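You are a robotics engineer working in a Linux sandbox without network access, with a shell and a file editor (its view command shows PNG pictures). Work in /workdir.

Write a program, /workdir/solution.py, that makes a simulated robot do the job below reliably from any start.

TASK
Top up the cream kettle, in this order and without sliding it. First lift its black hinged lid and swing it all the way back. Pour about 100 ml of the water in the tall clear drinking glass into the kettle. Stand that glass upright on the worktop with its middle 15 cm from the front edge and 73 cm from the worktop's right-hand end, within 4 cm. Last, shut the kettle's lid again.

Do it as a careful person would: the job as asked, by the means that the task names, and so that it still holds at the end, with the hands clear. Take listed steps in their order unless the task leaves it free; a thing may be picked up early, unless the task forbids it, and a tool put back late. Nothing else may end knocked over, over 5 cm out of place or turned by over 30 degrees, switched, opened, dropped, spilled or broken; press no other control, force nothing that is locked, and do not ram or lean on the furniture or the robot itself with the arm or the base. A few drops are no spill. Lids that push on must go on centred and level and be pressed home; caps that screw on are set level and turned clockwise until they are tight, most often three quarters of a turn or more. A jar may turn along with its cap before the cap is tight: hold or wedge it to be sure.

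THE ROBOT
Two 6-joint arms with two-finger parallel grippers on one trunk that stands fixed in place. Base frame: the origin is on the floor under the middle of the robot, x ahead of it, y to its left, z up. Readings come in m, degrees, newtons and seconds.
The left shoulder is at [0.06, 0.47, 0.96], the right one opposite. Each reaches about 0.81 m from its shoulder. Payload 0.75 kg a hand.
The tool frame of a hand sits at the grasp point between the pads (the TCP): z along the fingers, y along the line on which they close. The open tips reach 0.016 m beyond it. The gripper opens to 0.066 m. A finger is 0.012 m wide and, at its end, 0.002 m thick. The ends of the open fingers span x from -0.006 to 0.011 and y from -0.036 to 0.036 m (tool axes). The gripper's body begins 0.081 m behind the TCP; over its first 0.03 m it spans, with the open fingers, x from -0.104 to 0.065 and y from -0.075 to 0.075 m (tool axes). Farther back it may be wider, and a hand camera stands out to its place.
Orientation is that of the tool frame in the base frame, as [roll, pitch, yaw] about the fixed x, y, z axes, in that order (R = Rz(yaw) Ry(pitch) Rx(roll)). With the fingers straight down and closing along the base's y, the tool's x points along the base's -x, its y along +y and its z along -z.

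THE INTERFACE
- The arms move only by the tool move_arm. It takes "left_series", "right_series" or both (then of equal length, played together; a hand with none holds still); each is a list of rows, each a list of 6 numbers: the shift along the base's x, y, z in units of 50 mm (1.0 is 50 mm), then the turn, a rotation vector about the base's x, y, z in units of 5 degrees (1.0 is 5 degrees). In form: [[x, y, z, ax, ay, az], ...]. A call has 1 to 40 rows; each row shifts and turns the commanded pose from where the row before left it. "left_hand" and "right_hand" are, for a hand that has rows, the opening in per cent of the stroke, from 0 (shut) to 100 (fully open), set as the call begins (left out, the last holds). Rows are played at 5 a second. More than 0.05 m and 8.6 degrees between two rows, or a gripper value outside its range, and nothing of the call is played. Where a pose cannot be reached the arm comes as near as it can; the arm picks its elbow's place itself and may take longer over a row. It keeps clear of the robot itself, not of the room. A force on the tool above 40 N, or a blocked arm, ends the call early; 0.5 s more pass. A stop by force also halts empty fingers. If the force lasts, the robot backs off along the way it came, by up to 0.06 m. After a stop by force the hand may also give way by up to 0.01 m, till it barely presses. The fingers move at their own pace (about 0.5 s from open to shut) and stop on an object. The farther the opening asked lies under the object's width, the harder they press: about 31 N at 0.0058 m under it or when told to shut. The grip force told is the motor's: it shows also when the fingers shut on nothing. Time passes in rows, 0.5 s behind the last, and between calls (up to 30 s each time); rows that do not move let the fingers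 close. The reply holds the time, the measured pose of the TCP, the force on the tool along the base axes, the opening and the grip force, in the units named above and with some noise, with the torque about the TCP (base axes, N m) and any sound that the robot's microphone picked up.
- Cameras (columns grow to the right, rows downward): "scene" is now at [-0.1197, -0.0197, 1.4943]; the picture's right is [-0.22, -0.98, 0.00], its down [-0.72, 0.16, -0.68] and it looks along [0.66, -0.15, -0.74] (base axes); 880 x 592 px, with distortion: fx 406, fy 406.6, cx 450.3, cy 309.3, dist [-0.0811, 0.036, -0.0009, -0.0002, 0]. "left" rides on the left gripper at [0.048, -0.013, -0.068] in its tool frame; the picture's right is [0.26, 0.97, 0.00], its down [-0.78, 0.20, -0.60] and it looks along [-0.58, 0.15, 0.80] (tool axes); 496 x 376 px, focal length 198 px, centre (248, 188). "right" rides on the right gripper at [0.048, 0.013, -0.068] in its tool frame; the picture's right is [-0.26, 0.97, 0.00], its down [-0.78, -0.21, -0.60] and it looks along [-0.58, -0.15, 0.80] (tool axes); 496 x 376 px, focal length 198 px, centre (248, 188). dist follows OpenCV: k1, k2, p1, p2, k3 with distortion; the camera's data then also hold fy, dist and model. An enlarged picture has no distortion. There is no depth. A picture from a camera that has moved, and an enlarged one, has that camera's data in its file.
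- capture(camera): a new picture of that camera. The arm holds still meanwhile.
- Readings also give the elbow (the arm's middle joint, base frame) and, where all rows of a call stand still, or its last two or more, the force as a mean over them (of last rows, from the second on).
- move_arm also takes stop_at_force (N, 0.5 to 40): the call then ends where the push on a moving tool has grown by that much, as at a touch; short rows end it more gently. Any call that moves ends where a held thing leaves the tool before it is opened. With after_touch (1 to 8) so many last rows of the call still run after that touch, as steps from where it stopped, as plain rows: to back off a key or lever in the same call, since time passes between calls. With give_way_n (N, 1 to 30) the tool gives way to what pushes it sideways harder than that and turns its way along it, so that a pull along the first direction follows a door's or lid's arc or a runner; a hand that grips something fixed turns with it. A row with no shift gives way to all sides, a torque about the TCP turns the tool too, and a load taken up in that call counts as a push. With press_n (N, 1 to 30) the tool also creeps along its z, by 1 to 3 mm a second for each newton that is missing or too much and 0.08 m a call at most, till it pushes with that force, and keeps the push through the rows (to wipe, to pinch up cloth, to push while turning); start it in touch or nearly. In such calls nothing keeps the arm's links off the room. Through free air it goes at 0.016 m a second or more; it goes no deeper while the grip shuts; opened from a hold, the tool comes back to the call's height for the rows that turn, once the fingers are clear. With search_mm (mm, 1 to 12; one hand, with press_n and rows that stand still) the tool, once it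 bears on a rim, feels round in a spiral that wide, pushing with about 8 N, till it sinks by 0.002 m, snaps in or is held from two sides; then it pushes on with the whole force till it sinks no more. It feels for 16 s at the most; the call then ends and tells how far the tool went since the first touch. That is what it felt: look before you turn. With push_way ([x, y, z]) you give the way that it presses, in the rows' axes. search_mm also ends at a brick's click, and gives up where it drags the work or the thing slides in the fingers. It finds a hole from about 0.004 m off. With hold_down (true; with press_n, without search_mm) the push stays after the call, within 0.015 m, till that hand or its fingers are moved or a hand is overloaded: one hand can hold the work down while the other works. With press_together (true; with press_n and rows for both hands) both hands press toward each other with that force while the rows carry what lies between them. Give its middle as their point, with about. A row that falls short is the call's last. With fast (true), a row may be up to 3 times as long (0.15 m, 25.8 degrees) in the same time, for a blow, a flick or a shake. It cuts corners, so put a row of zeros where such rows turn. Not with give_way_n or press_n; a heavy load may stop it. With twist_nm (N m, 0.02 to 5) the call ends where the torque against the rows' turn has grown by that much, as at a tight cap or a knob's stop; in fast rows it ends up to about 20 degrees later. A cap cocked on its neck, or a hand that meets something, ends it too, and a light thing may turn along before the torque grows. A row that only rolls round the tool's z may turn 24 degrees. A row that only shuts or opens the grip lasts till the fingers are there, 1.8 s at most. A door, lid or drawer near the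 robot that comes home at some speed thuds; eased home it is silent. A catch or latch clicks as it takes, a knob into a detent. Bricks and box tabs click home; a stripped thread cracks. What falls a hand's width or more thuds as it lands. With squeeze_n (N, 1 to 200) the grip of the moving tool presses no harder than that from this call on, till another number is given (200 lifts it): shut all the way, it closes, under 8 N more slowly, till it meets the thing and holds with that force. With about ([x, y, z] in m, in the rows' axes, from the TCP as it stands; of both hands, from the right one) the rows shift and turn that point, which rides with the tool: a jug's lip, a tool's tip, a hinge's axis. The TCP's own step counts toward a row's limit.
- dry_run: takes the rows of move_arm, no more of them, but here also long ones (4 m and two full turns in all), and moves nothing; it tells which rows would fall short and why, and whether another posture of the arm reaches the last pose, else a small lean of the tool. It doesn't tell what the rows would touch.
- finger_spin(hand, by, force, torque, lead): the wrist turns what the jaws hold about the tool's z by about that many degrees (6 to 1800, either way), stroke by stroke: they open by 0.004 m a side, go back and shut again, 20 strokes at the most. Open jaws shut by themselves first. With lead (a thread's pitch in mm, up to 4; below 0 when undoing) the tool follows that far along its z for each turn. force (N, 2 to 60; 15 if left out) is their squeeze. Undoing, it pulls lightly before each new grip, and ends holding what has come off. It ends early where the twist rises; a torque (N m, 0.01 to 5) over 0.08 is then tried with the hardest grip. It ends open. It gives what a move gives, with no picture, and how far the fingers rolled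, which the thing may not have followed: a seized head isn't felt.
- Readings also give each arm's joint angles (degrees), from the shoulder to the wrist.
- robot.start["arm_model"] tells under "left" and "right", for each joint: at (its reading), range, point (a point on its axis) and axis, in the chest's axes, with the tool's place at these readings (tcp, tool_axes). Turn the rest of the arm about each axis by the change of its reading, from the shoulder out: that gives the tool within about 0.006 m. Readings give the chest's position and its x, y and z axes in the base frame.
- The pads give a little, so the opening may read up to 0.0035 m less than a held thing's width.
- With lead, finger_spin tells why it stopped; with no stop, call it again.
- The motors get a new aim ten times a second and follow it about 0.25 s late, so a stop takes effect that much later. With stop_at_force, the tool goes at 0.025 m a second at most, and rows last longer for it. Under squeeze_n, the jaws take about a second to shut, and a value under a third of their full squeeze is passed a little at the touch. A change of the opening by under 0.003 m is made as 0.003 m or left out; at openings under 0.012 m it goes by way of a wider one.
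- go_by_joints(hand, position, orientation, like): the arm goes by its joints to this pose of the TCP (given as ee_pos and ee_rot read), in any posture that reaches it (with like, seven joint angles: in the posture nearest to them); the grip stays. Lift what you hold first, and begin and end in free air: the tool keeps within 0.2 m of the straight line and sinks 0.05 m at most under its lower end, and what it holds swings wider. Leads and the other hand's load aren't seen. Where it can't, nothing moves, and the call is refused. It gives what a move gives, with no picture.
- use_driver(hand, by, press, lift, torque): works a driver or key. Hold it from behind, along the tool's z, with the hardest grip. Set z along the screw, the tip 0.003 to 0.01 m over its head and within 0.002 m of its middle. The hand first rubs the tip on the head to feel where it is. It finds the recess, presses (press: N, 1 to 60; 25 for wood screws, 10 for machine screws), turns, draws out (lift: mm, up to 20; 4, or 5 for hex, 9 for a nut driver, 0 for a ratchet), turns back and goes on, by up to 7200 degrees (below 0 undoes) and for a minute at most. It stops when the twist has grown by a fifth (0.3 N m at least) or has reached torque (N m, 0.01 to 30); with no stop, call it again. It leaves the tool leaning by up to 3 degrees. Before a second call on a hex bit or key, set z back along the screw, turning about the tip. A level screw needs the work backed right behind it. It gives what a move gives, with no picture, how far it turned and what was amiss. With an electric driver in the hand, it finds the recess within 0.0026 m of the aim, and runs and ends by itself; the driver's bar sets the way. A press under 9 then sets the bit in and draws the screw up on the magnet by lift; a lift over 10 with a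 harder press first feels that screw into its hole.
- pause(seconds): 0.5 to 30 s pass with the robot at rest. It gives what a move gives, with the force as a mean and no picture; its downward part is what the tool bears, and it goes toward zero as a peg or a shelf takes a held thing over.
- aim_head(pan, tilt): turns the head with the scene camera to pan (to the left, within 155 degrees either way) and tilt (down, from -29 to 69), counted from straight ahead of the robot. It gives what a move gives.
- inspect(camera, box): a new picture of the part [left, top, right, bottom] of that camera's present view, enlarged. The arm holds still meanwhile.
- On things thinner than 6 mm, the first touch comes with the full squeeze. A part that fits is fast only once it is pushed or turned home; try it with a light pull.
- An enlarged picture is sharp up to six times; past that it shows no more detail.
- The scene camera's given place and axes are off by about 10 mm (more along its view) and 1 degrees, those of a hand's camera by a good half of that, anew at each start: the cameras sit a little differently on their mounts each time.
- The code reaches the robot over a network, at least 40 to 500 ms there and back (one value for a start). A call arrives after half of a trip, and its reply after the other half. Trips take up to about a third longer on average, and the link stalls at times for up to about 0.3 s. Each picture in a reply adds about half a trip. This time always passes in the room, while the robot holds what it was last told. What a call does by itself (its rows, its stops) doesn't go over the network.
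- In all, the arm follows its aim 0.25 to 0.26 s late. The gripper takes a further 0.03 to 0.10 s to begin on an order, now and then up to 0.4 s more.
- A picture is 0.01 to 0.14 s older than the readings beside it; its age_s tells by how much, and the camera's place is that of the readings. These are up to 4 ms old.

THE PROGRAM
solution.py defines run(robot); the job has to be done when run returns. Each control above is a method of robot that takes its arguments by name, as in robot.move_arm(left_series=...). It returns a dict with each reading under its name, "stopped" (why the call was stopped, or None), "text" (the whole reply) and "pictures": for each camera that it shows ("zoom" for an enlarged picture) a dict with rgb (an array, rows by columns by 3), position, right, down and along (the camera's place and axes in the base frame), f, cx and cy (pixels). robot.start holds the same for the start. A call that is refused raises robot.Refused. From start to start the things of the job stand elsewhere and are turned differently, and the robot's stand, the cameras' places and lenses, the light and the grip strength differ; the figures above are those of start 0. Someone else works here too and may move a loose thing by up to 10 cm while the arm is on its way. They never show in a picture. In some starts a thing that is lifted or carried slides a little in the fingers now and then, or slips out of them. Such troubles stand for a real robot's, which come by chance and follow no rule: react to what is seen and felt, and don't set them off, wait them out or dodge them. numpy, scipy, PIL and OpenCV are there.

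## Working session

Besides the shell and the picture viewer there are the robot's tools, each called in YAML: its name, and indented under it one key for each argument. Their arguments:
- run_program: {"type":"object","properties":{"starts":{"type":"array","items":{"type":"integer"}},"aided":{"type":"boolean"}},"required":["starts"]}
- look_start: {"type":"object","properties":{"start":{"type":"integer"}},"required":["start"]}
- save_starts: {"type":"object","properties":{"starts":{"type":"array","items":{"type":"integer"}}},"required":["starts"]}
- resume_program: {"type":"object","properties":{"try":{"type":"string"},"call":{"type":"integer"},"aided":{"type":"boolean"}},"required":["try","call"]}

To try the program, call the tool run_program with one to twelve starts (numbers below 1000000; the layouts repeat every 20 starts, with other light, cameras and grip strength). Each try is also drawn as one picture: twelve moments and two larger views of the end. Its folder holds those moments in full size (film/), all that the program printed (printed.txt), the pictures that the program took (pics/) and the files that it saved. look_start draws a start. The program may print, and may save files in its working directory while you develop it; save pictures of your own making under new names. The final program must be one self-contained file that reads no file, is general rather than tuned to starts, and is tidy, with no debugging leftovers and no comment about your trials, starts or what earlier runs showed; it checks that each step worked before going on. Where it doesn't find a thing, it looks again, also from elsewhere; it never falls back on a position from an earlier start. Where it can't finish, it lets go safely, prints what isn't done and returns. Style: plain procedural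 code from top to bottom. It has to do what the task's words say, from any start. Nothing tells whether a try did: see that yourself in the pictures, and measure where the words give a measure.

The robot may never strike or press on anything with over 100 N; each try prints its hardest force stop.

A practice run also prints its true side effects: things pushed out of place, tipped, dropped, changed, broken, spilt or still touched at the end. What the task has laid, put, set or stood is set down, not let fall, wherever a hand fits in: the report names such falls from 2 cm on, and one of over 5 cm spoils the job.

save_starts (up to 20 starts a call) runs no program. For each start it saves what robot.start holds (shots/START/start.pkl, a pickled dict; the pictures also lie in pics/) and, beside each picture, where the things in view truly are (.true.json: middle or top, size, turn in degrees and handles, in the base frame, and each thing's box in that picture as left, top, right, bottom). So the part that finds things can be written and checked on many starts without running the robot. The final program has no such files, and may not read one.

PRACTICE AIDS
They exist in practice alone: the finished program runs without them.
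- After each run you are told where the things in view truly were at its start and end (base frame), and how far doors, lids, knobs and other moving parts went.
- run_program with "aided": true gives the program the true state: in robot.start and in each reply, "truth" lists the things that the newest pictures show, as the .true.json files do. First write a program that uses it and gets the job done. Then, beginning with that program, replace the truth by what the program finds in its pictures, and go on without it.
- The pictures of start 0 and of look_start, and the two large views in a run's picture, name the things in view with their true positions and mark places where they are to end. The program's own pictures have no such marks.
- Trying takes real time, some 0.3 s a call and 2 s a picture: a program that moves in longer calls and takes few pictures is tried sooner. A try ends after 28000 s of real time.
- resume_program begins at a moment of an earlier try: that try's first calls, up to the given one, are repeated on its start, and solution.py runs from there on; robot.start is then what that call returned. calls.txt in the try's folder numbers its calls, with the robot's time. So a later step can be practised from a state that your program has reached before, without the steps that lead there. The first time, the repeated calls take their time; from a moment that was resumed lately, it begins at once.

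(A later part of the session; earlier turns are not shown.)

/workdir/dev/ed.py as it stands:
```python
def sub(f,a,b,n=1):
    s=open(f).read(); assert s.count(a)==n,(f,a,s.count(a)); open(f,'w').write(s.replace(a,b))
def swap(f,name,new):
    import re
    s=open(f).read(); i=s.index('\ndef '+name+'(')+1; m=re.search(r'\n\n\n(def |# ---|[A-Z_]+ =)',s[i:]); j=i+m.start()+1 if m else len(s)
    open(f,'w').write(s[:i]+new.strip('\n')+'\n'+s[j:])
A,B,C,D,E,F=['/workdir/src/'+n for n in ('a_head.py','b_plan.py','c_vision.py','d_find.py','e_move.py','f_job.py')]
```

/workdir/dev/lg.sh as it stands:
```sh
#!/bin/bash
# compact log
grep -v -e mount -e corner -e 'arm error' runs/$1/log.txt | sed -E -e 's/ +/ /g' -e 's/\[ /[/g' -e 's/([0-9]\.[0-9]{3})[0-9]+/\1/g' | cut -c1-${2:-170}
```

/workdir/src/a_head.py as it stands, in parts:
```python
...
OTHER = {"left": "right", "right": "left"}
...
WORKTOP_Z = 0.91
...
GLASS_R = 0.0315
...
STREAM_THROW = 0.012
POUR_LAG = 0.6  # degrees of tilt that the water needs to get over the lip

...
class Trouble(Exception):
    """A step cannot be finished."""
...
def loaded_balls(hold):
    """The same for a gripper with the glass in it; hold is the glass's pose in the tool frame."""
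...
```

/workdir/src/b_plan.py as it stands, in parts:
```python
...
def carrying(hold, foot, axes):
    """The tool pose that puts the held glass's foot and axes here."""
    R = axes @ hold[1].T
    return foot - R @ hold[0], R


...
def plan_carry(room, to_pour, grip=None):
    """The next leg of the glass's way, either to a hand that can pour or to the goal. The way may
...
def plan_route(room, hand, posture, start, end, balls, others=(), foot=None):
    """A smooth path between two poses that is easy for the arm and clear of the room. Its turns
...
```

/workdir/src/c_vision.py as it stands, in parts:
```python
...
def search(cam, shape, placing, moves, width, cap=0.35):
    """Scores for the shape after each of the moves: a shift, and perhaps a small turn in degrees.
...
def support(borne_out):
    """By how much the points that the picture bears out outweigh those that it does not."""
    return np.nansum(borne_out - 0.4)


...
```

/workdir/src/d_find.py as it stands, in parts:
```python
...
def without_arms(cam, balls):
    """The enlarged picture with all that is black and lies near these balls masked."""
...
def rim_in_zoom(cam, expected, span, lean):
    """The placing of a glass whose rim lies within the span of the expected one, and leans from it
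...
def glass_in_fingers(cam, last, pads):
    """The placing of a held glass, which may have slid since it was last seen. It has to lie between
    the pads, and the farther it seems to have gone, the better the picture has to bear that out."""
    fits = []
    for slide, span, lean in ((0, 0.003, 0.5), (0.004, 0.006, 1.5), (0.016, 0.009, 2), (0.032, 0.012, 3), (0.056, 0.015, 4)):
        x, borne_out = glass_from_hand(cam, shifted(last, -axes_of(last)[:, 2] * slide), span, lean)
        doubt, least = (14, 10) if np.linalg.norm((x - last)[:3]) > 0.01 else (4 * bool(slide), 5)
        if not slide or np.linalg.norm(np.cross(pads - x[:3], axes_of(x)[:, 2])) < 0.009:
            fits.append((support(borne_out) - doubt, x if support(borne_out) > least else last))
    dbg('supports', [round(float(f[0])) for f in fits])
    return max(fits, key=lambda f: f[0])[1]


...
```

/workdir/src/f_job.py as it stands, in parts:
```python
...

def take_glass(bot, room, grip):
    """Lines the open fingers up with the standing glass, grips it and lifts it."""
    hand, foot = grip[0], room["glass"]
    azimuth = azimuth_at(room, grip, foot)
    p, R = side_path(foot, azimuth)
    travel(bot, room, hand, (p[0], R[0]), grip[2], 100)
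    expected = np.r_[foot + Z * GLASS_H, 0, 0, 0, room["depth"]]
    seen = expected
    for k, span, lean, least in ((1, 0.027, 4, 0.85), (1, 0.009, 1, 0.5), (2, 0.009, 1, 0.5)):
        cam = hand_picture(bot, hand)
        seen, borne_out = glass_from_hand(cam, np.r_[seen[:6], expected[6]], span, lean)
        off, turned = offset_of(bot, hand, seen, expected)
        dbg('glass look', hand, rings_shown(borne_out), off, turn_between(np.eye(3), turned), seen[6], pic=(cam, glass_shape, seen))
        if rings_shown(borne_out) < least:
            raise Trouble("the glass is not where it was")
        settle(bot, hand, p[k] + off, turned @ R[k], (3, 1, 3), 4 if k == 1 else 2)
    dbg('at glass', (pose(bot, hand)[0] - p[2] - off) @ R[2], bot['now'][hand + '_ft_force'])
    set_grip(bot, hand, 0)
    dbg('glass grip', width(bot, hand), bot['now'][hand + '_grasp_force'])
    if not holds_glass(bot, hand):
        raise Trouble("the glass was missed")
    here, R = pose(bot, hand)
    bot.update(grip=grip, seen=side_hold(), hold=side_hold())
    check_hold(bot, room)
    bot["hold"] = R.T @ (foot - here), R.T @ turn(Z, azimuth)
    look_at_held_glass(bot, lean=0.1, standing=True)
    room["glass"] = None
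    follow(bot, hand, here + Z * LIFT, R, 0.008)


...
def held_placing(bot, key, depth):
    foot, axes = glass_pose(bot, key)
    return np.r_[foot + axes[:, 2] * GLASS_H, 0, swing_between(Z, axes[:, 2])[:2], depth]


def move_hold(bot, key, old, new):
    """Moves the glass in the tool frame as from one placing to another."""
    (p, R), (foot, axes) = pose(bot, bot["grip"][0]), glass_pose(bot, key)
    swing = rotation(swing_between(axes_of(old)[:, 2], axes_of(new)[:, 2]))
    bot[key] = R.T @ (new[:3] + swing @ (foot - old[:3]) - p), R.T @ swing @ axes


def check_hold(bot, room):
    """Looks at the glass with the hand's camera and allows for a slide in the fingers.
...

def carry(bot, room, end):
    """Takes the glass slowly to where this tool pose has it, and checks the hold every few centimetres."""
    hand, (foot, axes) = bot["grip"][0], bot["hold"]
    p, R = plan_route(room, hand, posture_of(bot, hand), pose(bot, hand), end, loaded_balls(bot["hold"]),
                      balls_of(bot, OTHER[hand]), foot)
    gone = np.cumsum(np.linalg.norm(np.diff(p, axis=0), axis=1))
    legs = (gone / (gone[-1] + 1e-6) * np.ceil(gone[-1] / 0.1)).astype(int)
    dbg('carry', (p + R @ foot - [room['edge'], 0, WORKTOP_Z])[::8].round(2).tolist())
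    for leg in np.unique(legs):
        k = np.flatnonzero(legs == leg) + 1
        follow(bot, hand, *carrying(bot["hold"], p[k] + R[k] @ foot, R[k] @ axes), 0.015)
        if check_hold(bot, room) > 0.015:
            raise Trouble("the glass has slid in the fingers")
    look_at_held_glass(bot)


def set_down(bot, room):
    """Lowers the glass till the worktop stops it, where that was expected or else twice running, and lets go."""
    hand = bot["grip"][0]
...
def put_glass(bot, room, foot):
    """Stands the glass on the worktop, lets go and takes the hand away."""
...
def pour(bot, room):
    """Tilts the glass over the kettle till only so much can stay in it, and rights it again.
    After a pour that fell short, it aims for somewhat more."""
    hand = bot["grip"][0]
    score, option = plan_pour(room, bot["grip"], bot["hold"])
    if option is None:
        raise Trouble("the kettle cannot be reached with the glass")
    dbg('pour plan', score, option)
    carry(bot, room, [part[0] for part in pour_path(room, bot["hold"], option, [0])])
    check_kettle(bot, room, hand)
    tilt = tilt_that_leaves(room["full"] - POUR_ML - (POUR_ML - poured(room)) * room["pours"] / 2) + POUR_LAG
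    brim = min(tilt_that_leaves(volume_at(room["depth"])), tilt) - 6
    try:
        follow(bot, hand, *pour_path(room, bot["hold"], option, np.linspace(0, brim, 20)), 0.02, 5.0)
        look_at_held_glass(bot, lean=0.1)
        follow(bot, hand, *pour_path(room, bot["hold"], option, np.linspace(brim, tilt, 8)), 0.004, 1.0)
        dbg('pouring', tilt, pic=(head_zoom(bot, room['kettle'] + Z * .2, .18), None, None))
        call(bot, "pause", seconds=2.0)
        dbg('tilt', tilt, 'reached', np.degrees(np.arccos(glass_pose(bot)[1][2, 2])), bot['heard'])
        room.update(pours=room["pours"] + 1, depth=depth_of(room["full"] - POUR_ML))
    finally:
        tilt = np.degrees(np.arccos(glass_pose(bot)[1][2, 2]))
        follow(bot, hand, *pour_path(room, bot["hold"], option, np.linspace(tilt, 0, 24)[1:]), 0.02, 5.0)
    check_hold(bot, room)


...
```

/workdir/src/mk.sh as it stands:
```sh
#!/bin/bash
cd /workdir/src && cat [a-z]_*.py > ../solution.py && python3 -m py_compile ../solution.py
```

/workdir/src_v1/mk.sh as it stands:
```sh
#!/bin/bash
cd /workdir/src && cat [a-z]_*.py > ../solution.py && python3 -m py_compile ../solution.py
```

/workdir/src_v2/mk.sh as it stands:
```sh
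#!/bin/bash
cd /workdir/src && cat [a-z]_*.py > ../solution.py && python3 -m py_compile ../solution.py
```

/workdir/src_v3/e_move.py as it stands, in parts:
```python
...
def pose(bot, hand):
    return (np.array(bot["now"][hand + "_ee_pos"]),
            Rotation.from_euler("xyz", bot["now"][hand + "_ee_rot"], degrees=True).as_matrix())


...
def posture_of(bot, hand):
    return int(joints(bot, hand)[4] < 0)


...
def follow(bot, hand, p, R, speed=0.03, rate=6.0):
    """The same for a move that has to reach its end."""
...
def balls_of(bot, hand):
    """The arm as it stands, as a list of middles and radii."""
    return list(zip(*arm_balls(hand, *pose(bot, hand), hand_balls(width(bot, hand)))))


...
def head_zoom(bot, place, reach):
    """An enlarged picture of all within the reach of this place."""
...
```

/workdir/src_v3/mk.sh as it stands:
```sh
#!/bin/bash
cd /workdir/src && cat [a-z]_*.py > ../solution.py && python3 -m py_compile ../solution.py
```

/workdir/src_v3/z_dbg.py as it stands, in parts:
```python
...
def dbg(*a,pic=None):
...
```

```bash
cd /workdir && python3 - <<'EOF'
exec(open('/workdir/dev/ed.py').read())
sub(A,'POUR_LAG = 0.6','POUR_LAG = 1.2')
sub(F,'''        look_at_held_glass(bot, lean=0.1)
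''','')
swap(F,'look_at_held_glass','''
def look_at_held_glass(bot, standing=False):
    """Measures with the head camera where the upright glass is. Its distance follows from its height
    while it stands, and from the place of its axis if it has slid far unnoticed."""
    hand, expected = bot["grip"][0], held_placing(bot, "hold", 0)
    zoom = without_arms(head_zoom(bot, expected[:3] - Z * 0.04, 0.115), balls_of(bot, hand))
    for span, least, known, keys in ((0.025, 0.55, Z * standing, ["hold"]), (0.06, 0.7, X + Y, ["hold", "seen"])):
        x, shown = rim_in_zoom(zoom, expected, span, 0.1 if standing else 2)
        sight = x[:3] - zoom["position"]
        x[:3] += sight * ((expected - x)[:3] @ (known * sight)) / (sight @ (known * sight) + 1e-9)
        dbg('held', hand, span, (x - expected)[:3] * 1000, (x - expected)[4:6], shown, pic=(zoom, rim_shape, x))
        if shown > least:
            for key in keys:
                move_hold(bot, key, expected, x)
            return
''')
sub(F,'look_at_held_glass(bot, lean=0.1, standing=True)','look_at_held_glass(bot, standing=True)')
swap(F,'carry','''
def carry(bot, room, end):
    """Takes the glass to where this tool pose has it. The hold is checked now and then while the glass
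    is low over the worktop, and before and after each stretch on which it is not."""
    hand, (foot, axes) = bot["grip"][0], bot["hold"]
    p, R = plan_route(room, hand, posture_of(bot, hand), pose(bot, hand), end, loaded_balls(bot["hold"]),
                      balls_of(bot, OTHER[hand]), foot)
    feet, axes = p + R @ foot, R @ axes
    low = (feet[:, 2] < WORKTOP_Z + 0.07) & (feet[:, 0] > room["edge"] - GLASS_R)
    legs = np.cumsum(np.linalg.norm(np.diff(p, axis=0), axis=1) * low[1:]) // 0.12 + np.cumsum(low[1:] != low[:-1])
    dbg('carry', (feet - [room['edge'], 0, WORKTOP_Z])[::8].round(2).tolist(), np.unique(legs, return_counts=True)[1])
    for leg in np.unique(legs):
        k = np.flatnonzero(legs == leg) + 1
        follow(bot, hand, *carrying(bot["hold"], feet[k], axes[k]), 0.02)
        if check_hold(bot, room) > 0.015:
            raise Trouble("the glass has slid in the fingers")
    look_at_held_glass(bot)
''')
sub(F,'''        take_glass(bot, room, grip)
        if foot is None:
            pour(bot, room)
            _, foot = plan_carry(room, False, grip)
        put_glass(bot, room, foot)
''','''        place = plan_carry(room, False, grip)[1] if foot is None else foot
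        take_glass(bot, room, grip)
        if foot is None:
            pour(bot, room)
        put_glass(bot, room, place)
''')
sub(D,'''            fits.append((support(borne_out) - doubt, x if support(borne_out) > least else last))
''','''            fits.append((support(borne_out) - doubt, x if support(borne_out) > least else last))
        if fits[0][0] > 12:
            break
''')
EOF
bash src/mk.sh; bash dev/lg.sh 024_start107 150 | head -24; python3 dev/sheet.py 4 400 runs/024_start107/d0[3-6]_knob_look.jpg runs/024_start107/d1[1-4]_knob_look.jpg
```

```text
[8] d01 kettle [0.327 -0.096 1.105 92.323 0.069 0.212 0. ] 0.848
[10] d02 glass [0.367 -0.283 1.059 0.000 0.004 0.097 0.064 ] 1.0 0.917 188.829
[10] STEP poured 0.0 lid 0 to goal [-0.023 -0.433 0. ]
[14] d03 knob look left 45.0 0.7 [-0.034 -0.017 0.006] [2.296 -2.952 -0.001] [80.9 11.9 92.4 -112.5 49.8 -27.8]
[16] d04 knob look left 30.0 0.714 [-0.028 -0.014 0.011 ] [1.635 -3.310 -4.355] [85.4 15.1 81.1 -93.7 49.4 -61.9]
[18] d05 knob look left 15.0 0.78 [-0.026 -0.013 0.011] [0.880 -3.816 -3.833] [83.6 17. 73.9 -78.4 47.1 -87.6]
[20] d06 knob look left 0.0 0.523 [-0.018 -0.010 0.016] [-0.290 -0.790 -2.553] [83.7 22.4 62.2 -64.9 54.6 -112.2]
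[21] d07 TROUBLE the kettle is not where it was
[24] d08 recover
[28] d09 kettle [0.327 -0.096 1.105 92.341 0.075 0.218 0. ] 0.861
[30] d10 glass [0.367 -0.283 1.059 0.000 -0.043 0.078 0.064 ] 1.0 0.917 188.885
[30] STEP poured -0.055 lid 0 to goal [-0.023 -0.433 0. ]
[34] d11 knob look left 45.0 0.66 [-0.035 -0.017 0.006] [2.225 -3.003 -0.003] [81.1 11.4 92.5 -112.1 50.4 -28. ]
[36] d12 knob look left 30.0 0.714 [-0.028 -0.014 0.010] [1.607 -3.300 -4.246] [85.1 14.8 81.8 -94.2 48.9 -61.1]
[38] d13 knob look left 15.0 0.791 [-0.025 -0.013 0.012 ] [0.894 -3.820 -3.846] [83.8 17.3 73.5 -78.5 47.4 -87.8]
[40] d14 knob look left 0.0 0.741 [-0.022 -0.012 0.013] [0.358 -4.215 -3.318] [83.9 22.7 61.8 -64.9 55. -112.2]
[42] knob grip 0.022 [0.643 -0.430 0.764] [-30.737 20. 0.002 ]
[60] d15 kettle [0.327 -0.092 1.105 95.579 0.027 -0.017 82.858] 0.791
[62] d16 glass [0.367 -0.283 1.059 0.000 -0.023 0.083 0.064] 1.0 0.917 188.716
[62] STEP poured 0.114 lid 82.0 to goal [-0.023 -0.433 0. ]
[62] carry plan ('right', 1, 0) 16.787 pour 16.787 [0.376 -0.29 0.91 ] 18.891 18.891
[66] d17 glass look right 1.271 [-0.003 0.001 -0.006] [-2.053 0.516 0.000] 0.065
[68] d18 glass look right 1.226 [-0.005 0.001 -0.005] [-2.001 0.287 0.001] 0.064
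[70] d19 glass look right 1.375 [-0.005 0.001 -0.005] [-2.419 0.382 0.001] 0.065
```

View /workdir/pics/z.png

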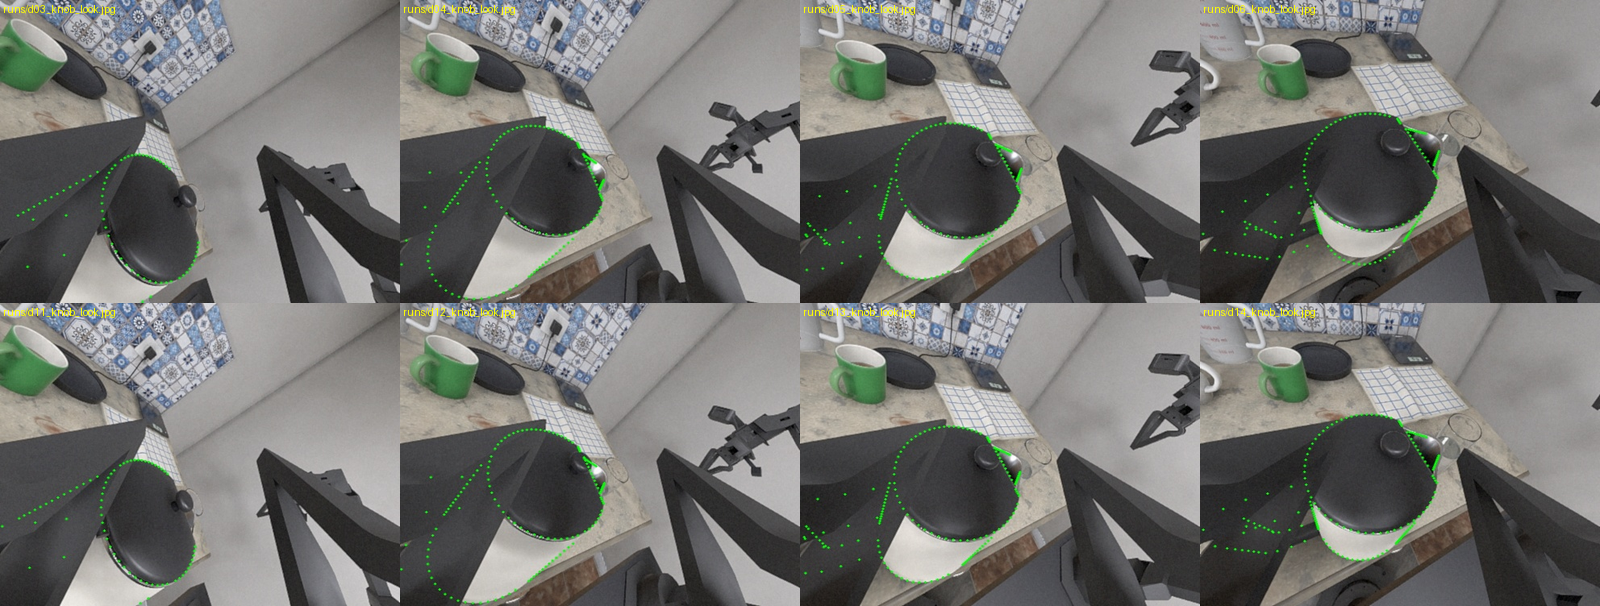

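```bash
cd /workdir && python3 - <<'EOF'
import re,glob,numpy as np
K=[];G=[]
for f in sorted(glob.glob('runs/02[0234]*/log.txt')):
    n=0
    for l in open(f):
        m=re.search(r'knob look (\w+) 45.0 (\S+) \[(.*?)\] \[(.*?)\]',l)
        if m: K.append((np.abs(np.array(m[3].split(),float)).max()*1000,np.linalg.norm(np.array(m[4].split(),float)),float(m[2]),f[5:-8]))
        m=re.search(r'glass look (\w+) ([\d. ]+) \[(.*?)\] \[(.*?)\]',l)
        if m:
            if n%3==0: G.append((np.linalg.norm(np.array(m[3].split(),float))*1000,np.linalg.norm(np.array(m[4].split(),float)),sum(map(float,m[2].split())),f[5:-8]))
            n+=1
for L in (K,G):
    print(len(L),[(round(a),round(b,1),round(c,2),d) for a,b,c,d in sorted(L)[::-1][:8]]); print('  lowest shares',[(round(a),round(b,1),round(c,2),d) for a,b,c,d in sorted(L,key=lambda x:x[2])[:6]])
EOF
```

```text
37 [(35, np.float64(3.7), 0.66, '024_start107'), (35, np.float64(3.7), 0.7, '024_start107'), (31, np.float64(3.3), 0.24, '020_start87'), (31, np.float64(3.1), 0.68, '020_start87'), (31, np.float64(4.0), 0.66, '020_start87'), (27, np.float64(0.6), 0.26, '020_start87'), (27, np.float64(0.4), 0.38, '020_start84'), (26, np.float64(1.1), 0.16, '020_start87')]
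  lowest shares [(26, np.float64(1.1), 0.16, '020_start87'), (31, np.float64(3.3), 0.24, '020_start87'), (27, np.float64(0.6), 0.26, '020_start87'), (17, np.float64(1.0), 0.32, '024_start108'), (11, np.float64(1.7), 0.34, '020_start86'), (27, np.float64(0.4), 0.38, '020_start84')]
79 [(33, np.float64(4.1), 0.75, '020_start86'), (29, np.float64(3.3), 1.71, '024_start99'), (29, np.float64(3.1), 1.54, '023_start99'), (23, np.float64(4.8), 1.33, '024_start109'), (22, np.float64(4.9), 1.31, '024_start109'), (22, np.float64(4.9), 1.25, '022_start89'), (22, np.float64(5.6), 1.21, '024_start109'), (22, np.float64(4.9), 0.63, '020_start86')]
  lowest shares [(22, np.float64(4.9), 0.63, '020_start86'), (33, np.float64(4.1), 0.75, '020_start86'), (10, np.float64(0.9), 0.82, '020_start80'), (11, np.float64(1.3), 0.85, '020_start80'), (11, np.float64(3.1), 1.0, '020_start80'), (20, np.float64(3.8), 1.0, '024_start107')]
```

```bash
cd /workdir; wc -l src/*.py solution.py; cat dev/ed.py
```

```text
   240 src/a_head.py
   260 src/b_plan.py
   281 src/c_vision.py
   216 src/d_find.py
   170 src/e_move.py
   406 src/f_job.py
    23 src/z_dbg.py
  1596 solution.py
  3192 total
def sub(f,a,b,n=1):
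    s=open(f).read(); assert s.count(a)==n,(f,a,s.count(a)); open(f,'w').write(s.replace(a,b))
def swap(f,name,new):
    import re
    s=open(f).read(); i=s.index('\ndef '+name+'(')+1; m=re.search(r'\n\n\n(def |# ---|[A-Z_]+ =)',s[i:]); j=i+m.start()+1 if m else len(s)
    open(f,'w').write(s[:i]+new.strip('\n')+'\n'+s[j:])
A,B,C,D,E,F=['/workdir/src/'+n for n in ('a_head.py','b_plan.py','c_vision.py','d_find.py','e_move.py','f_job.py')]
```

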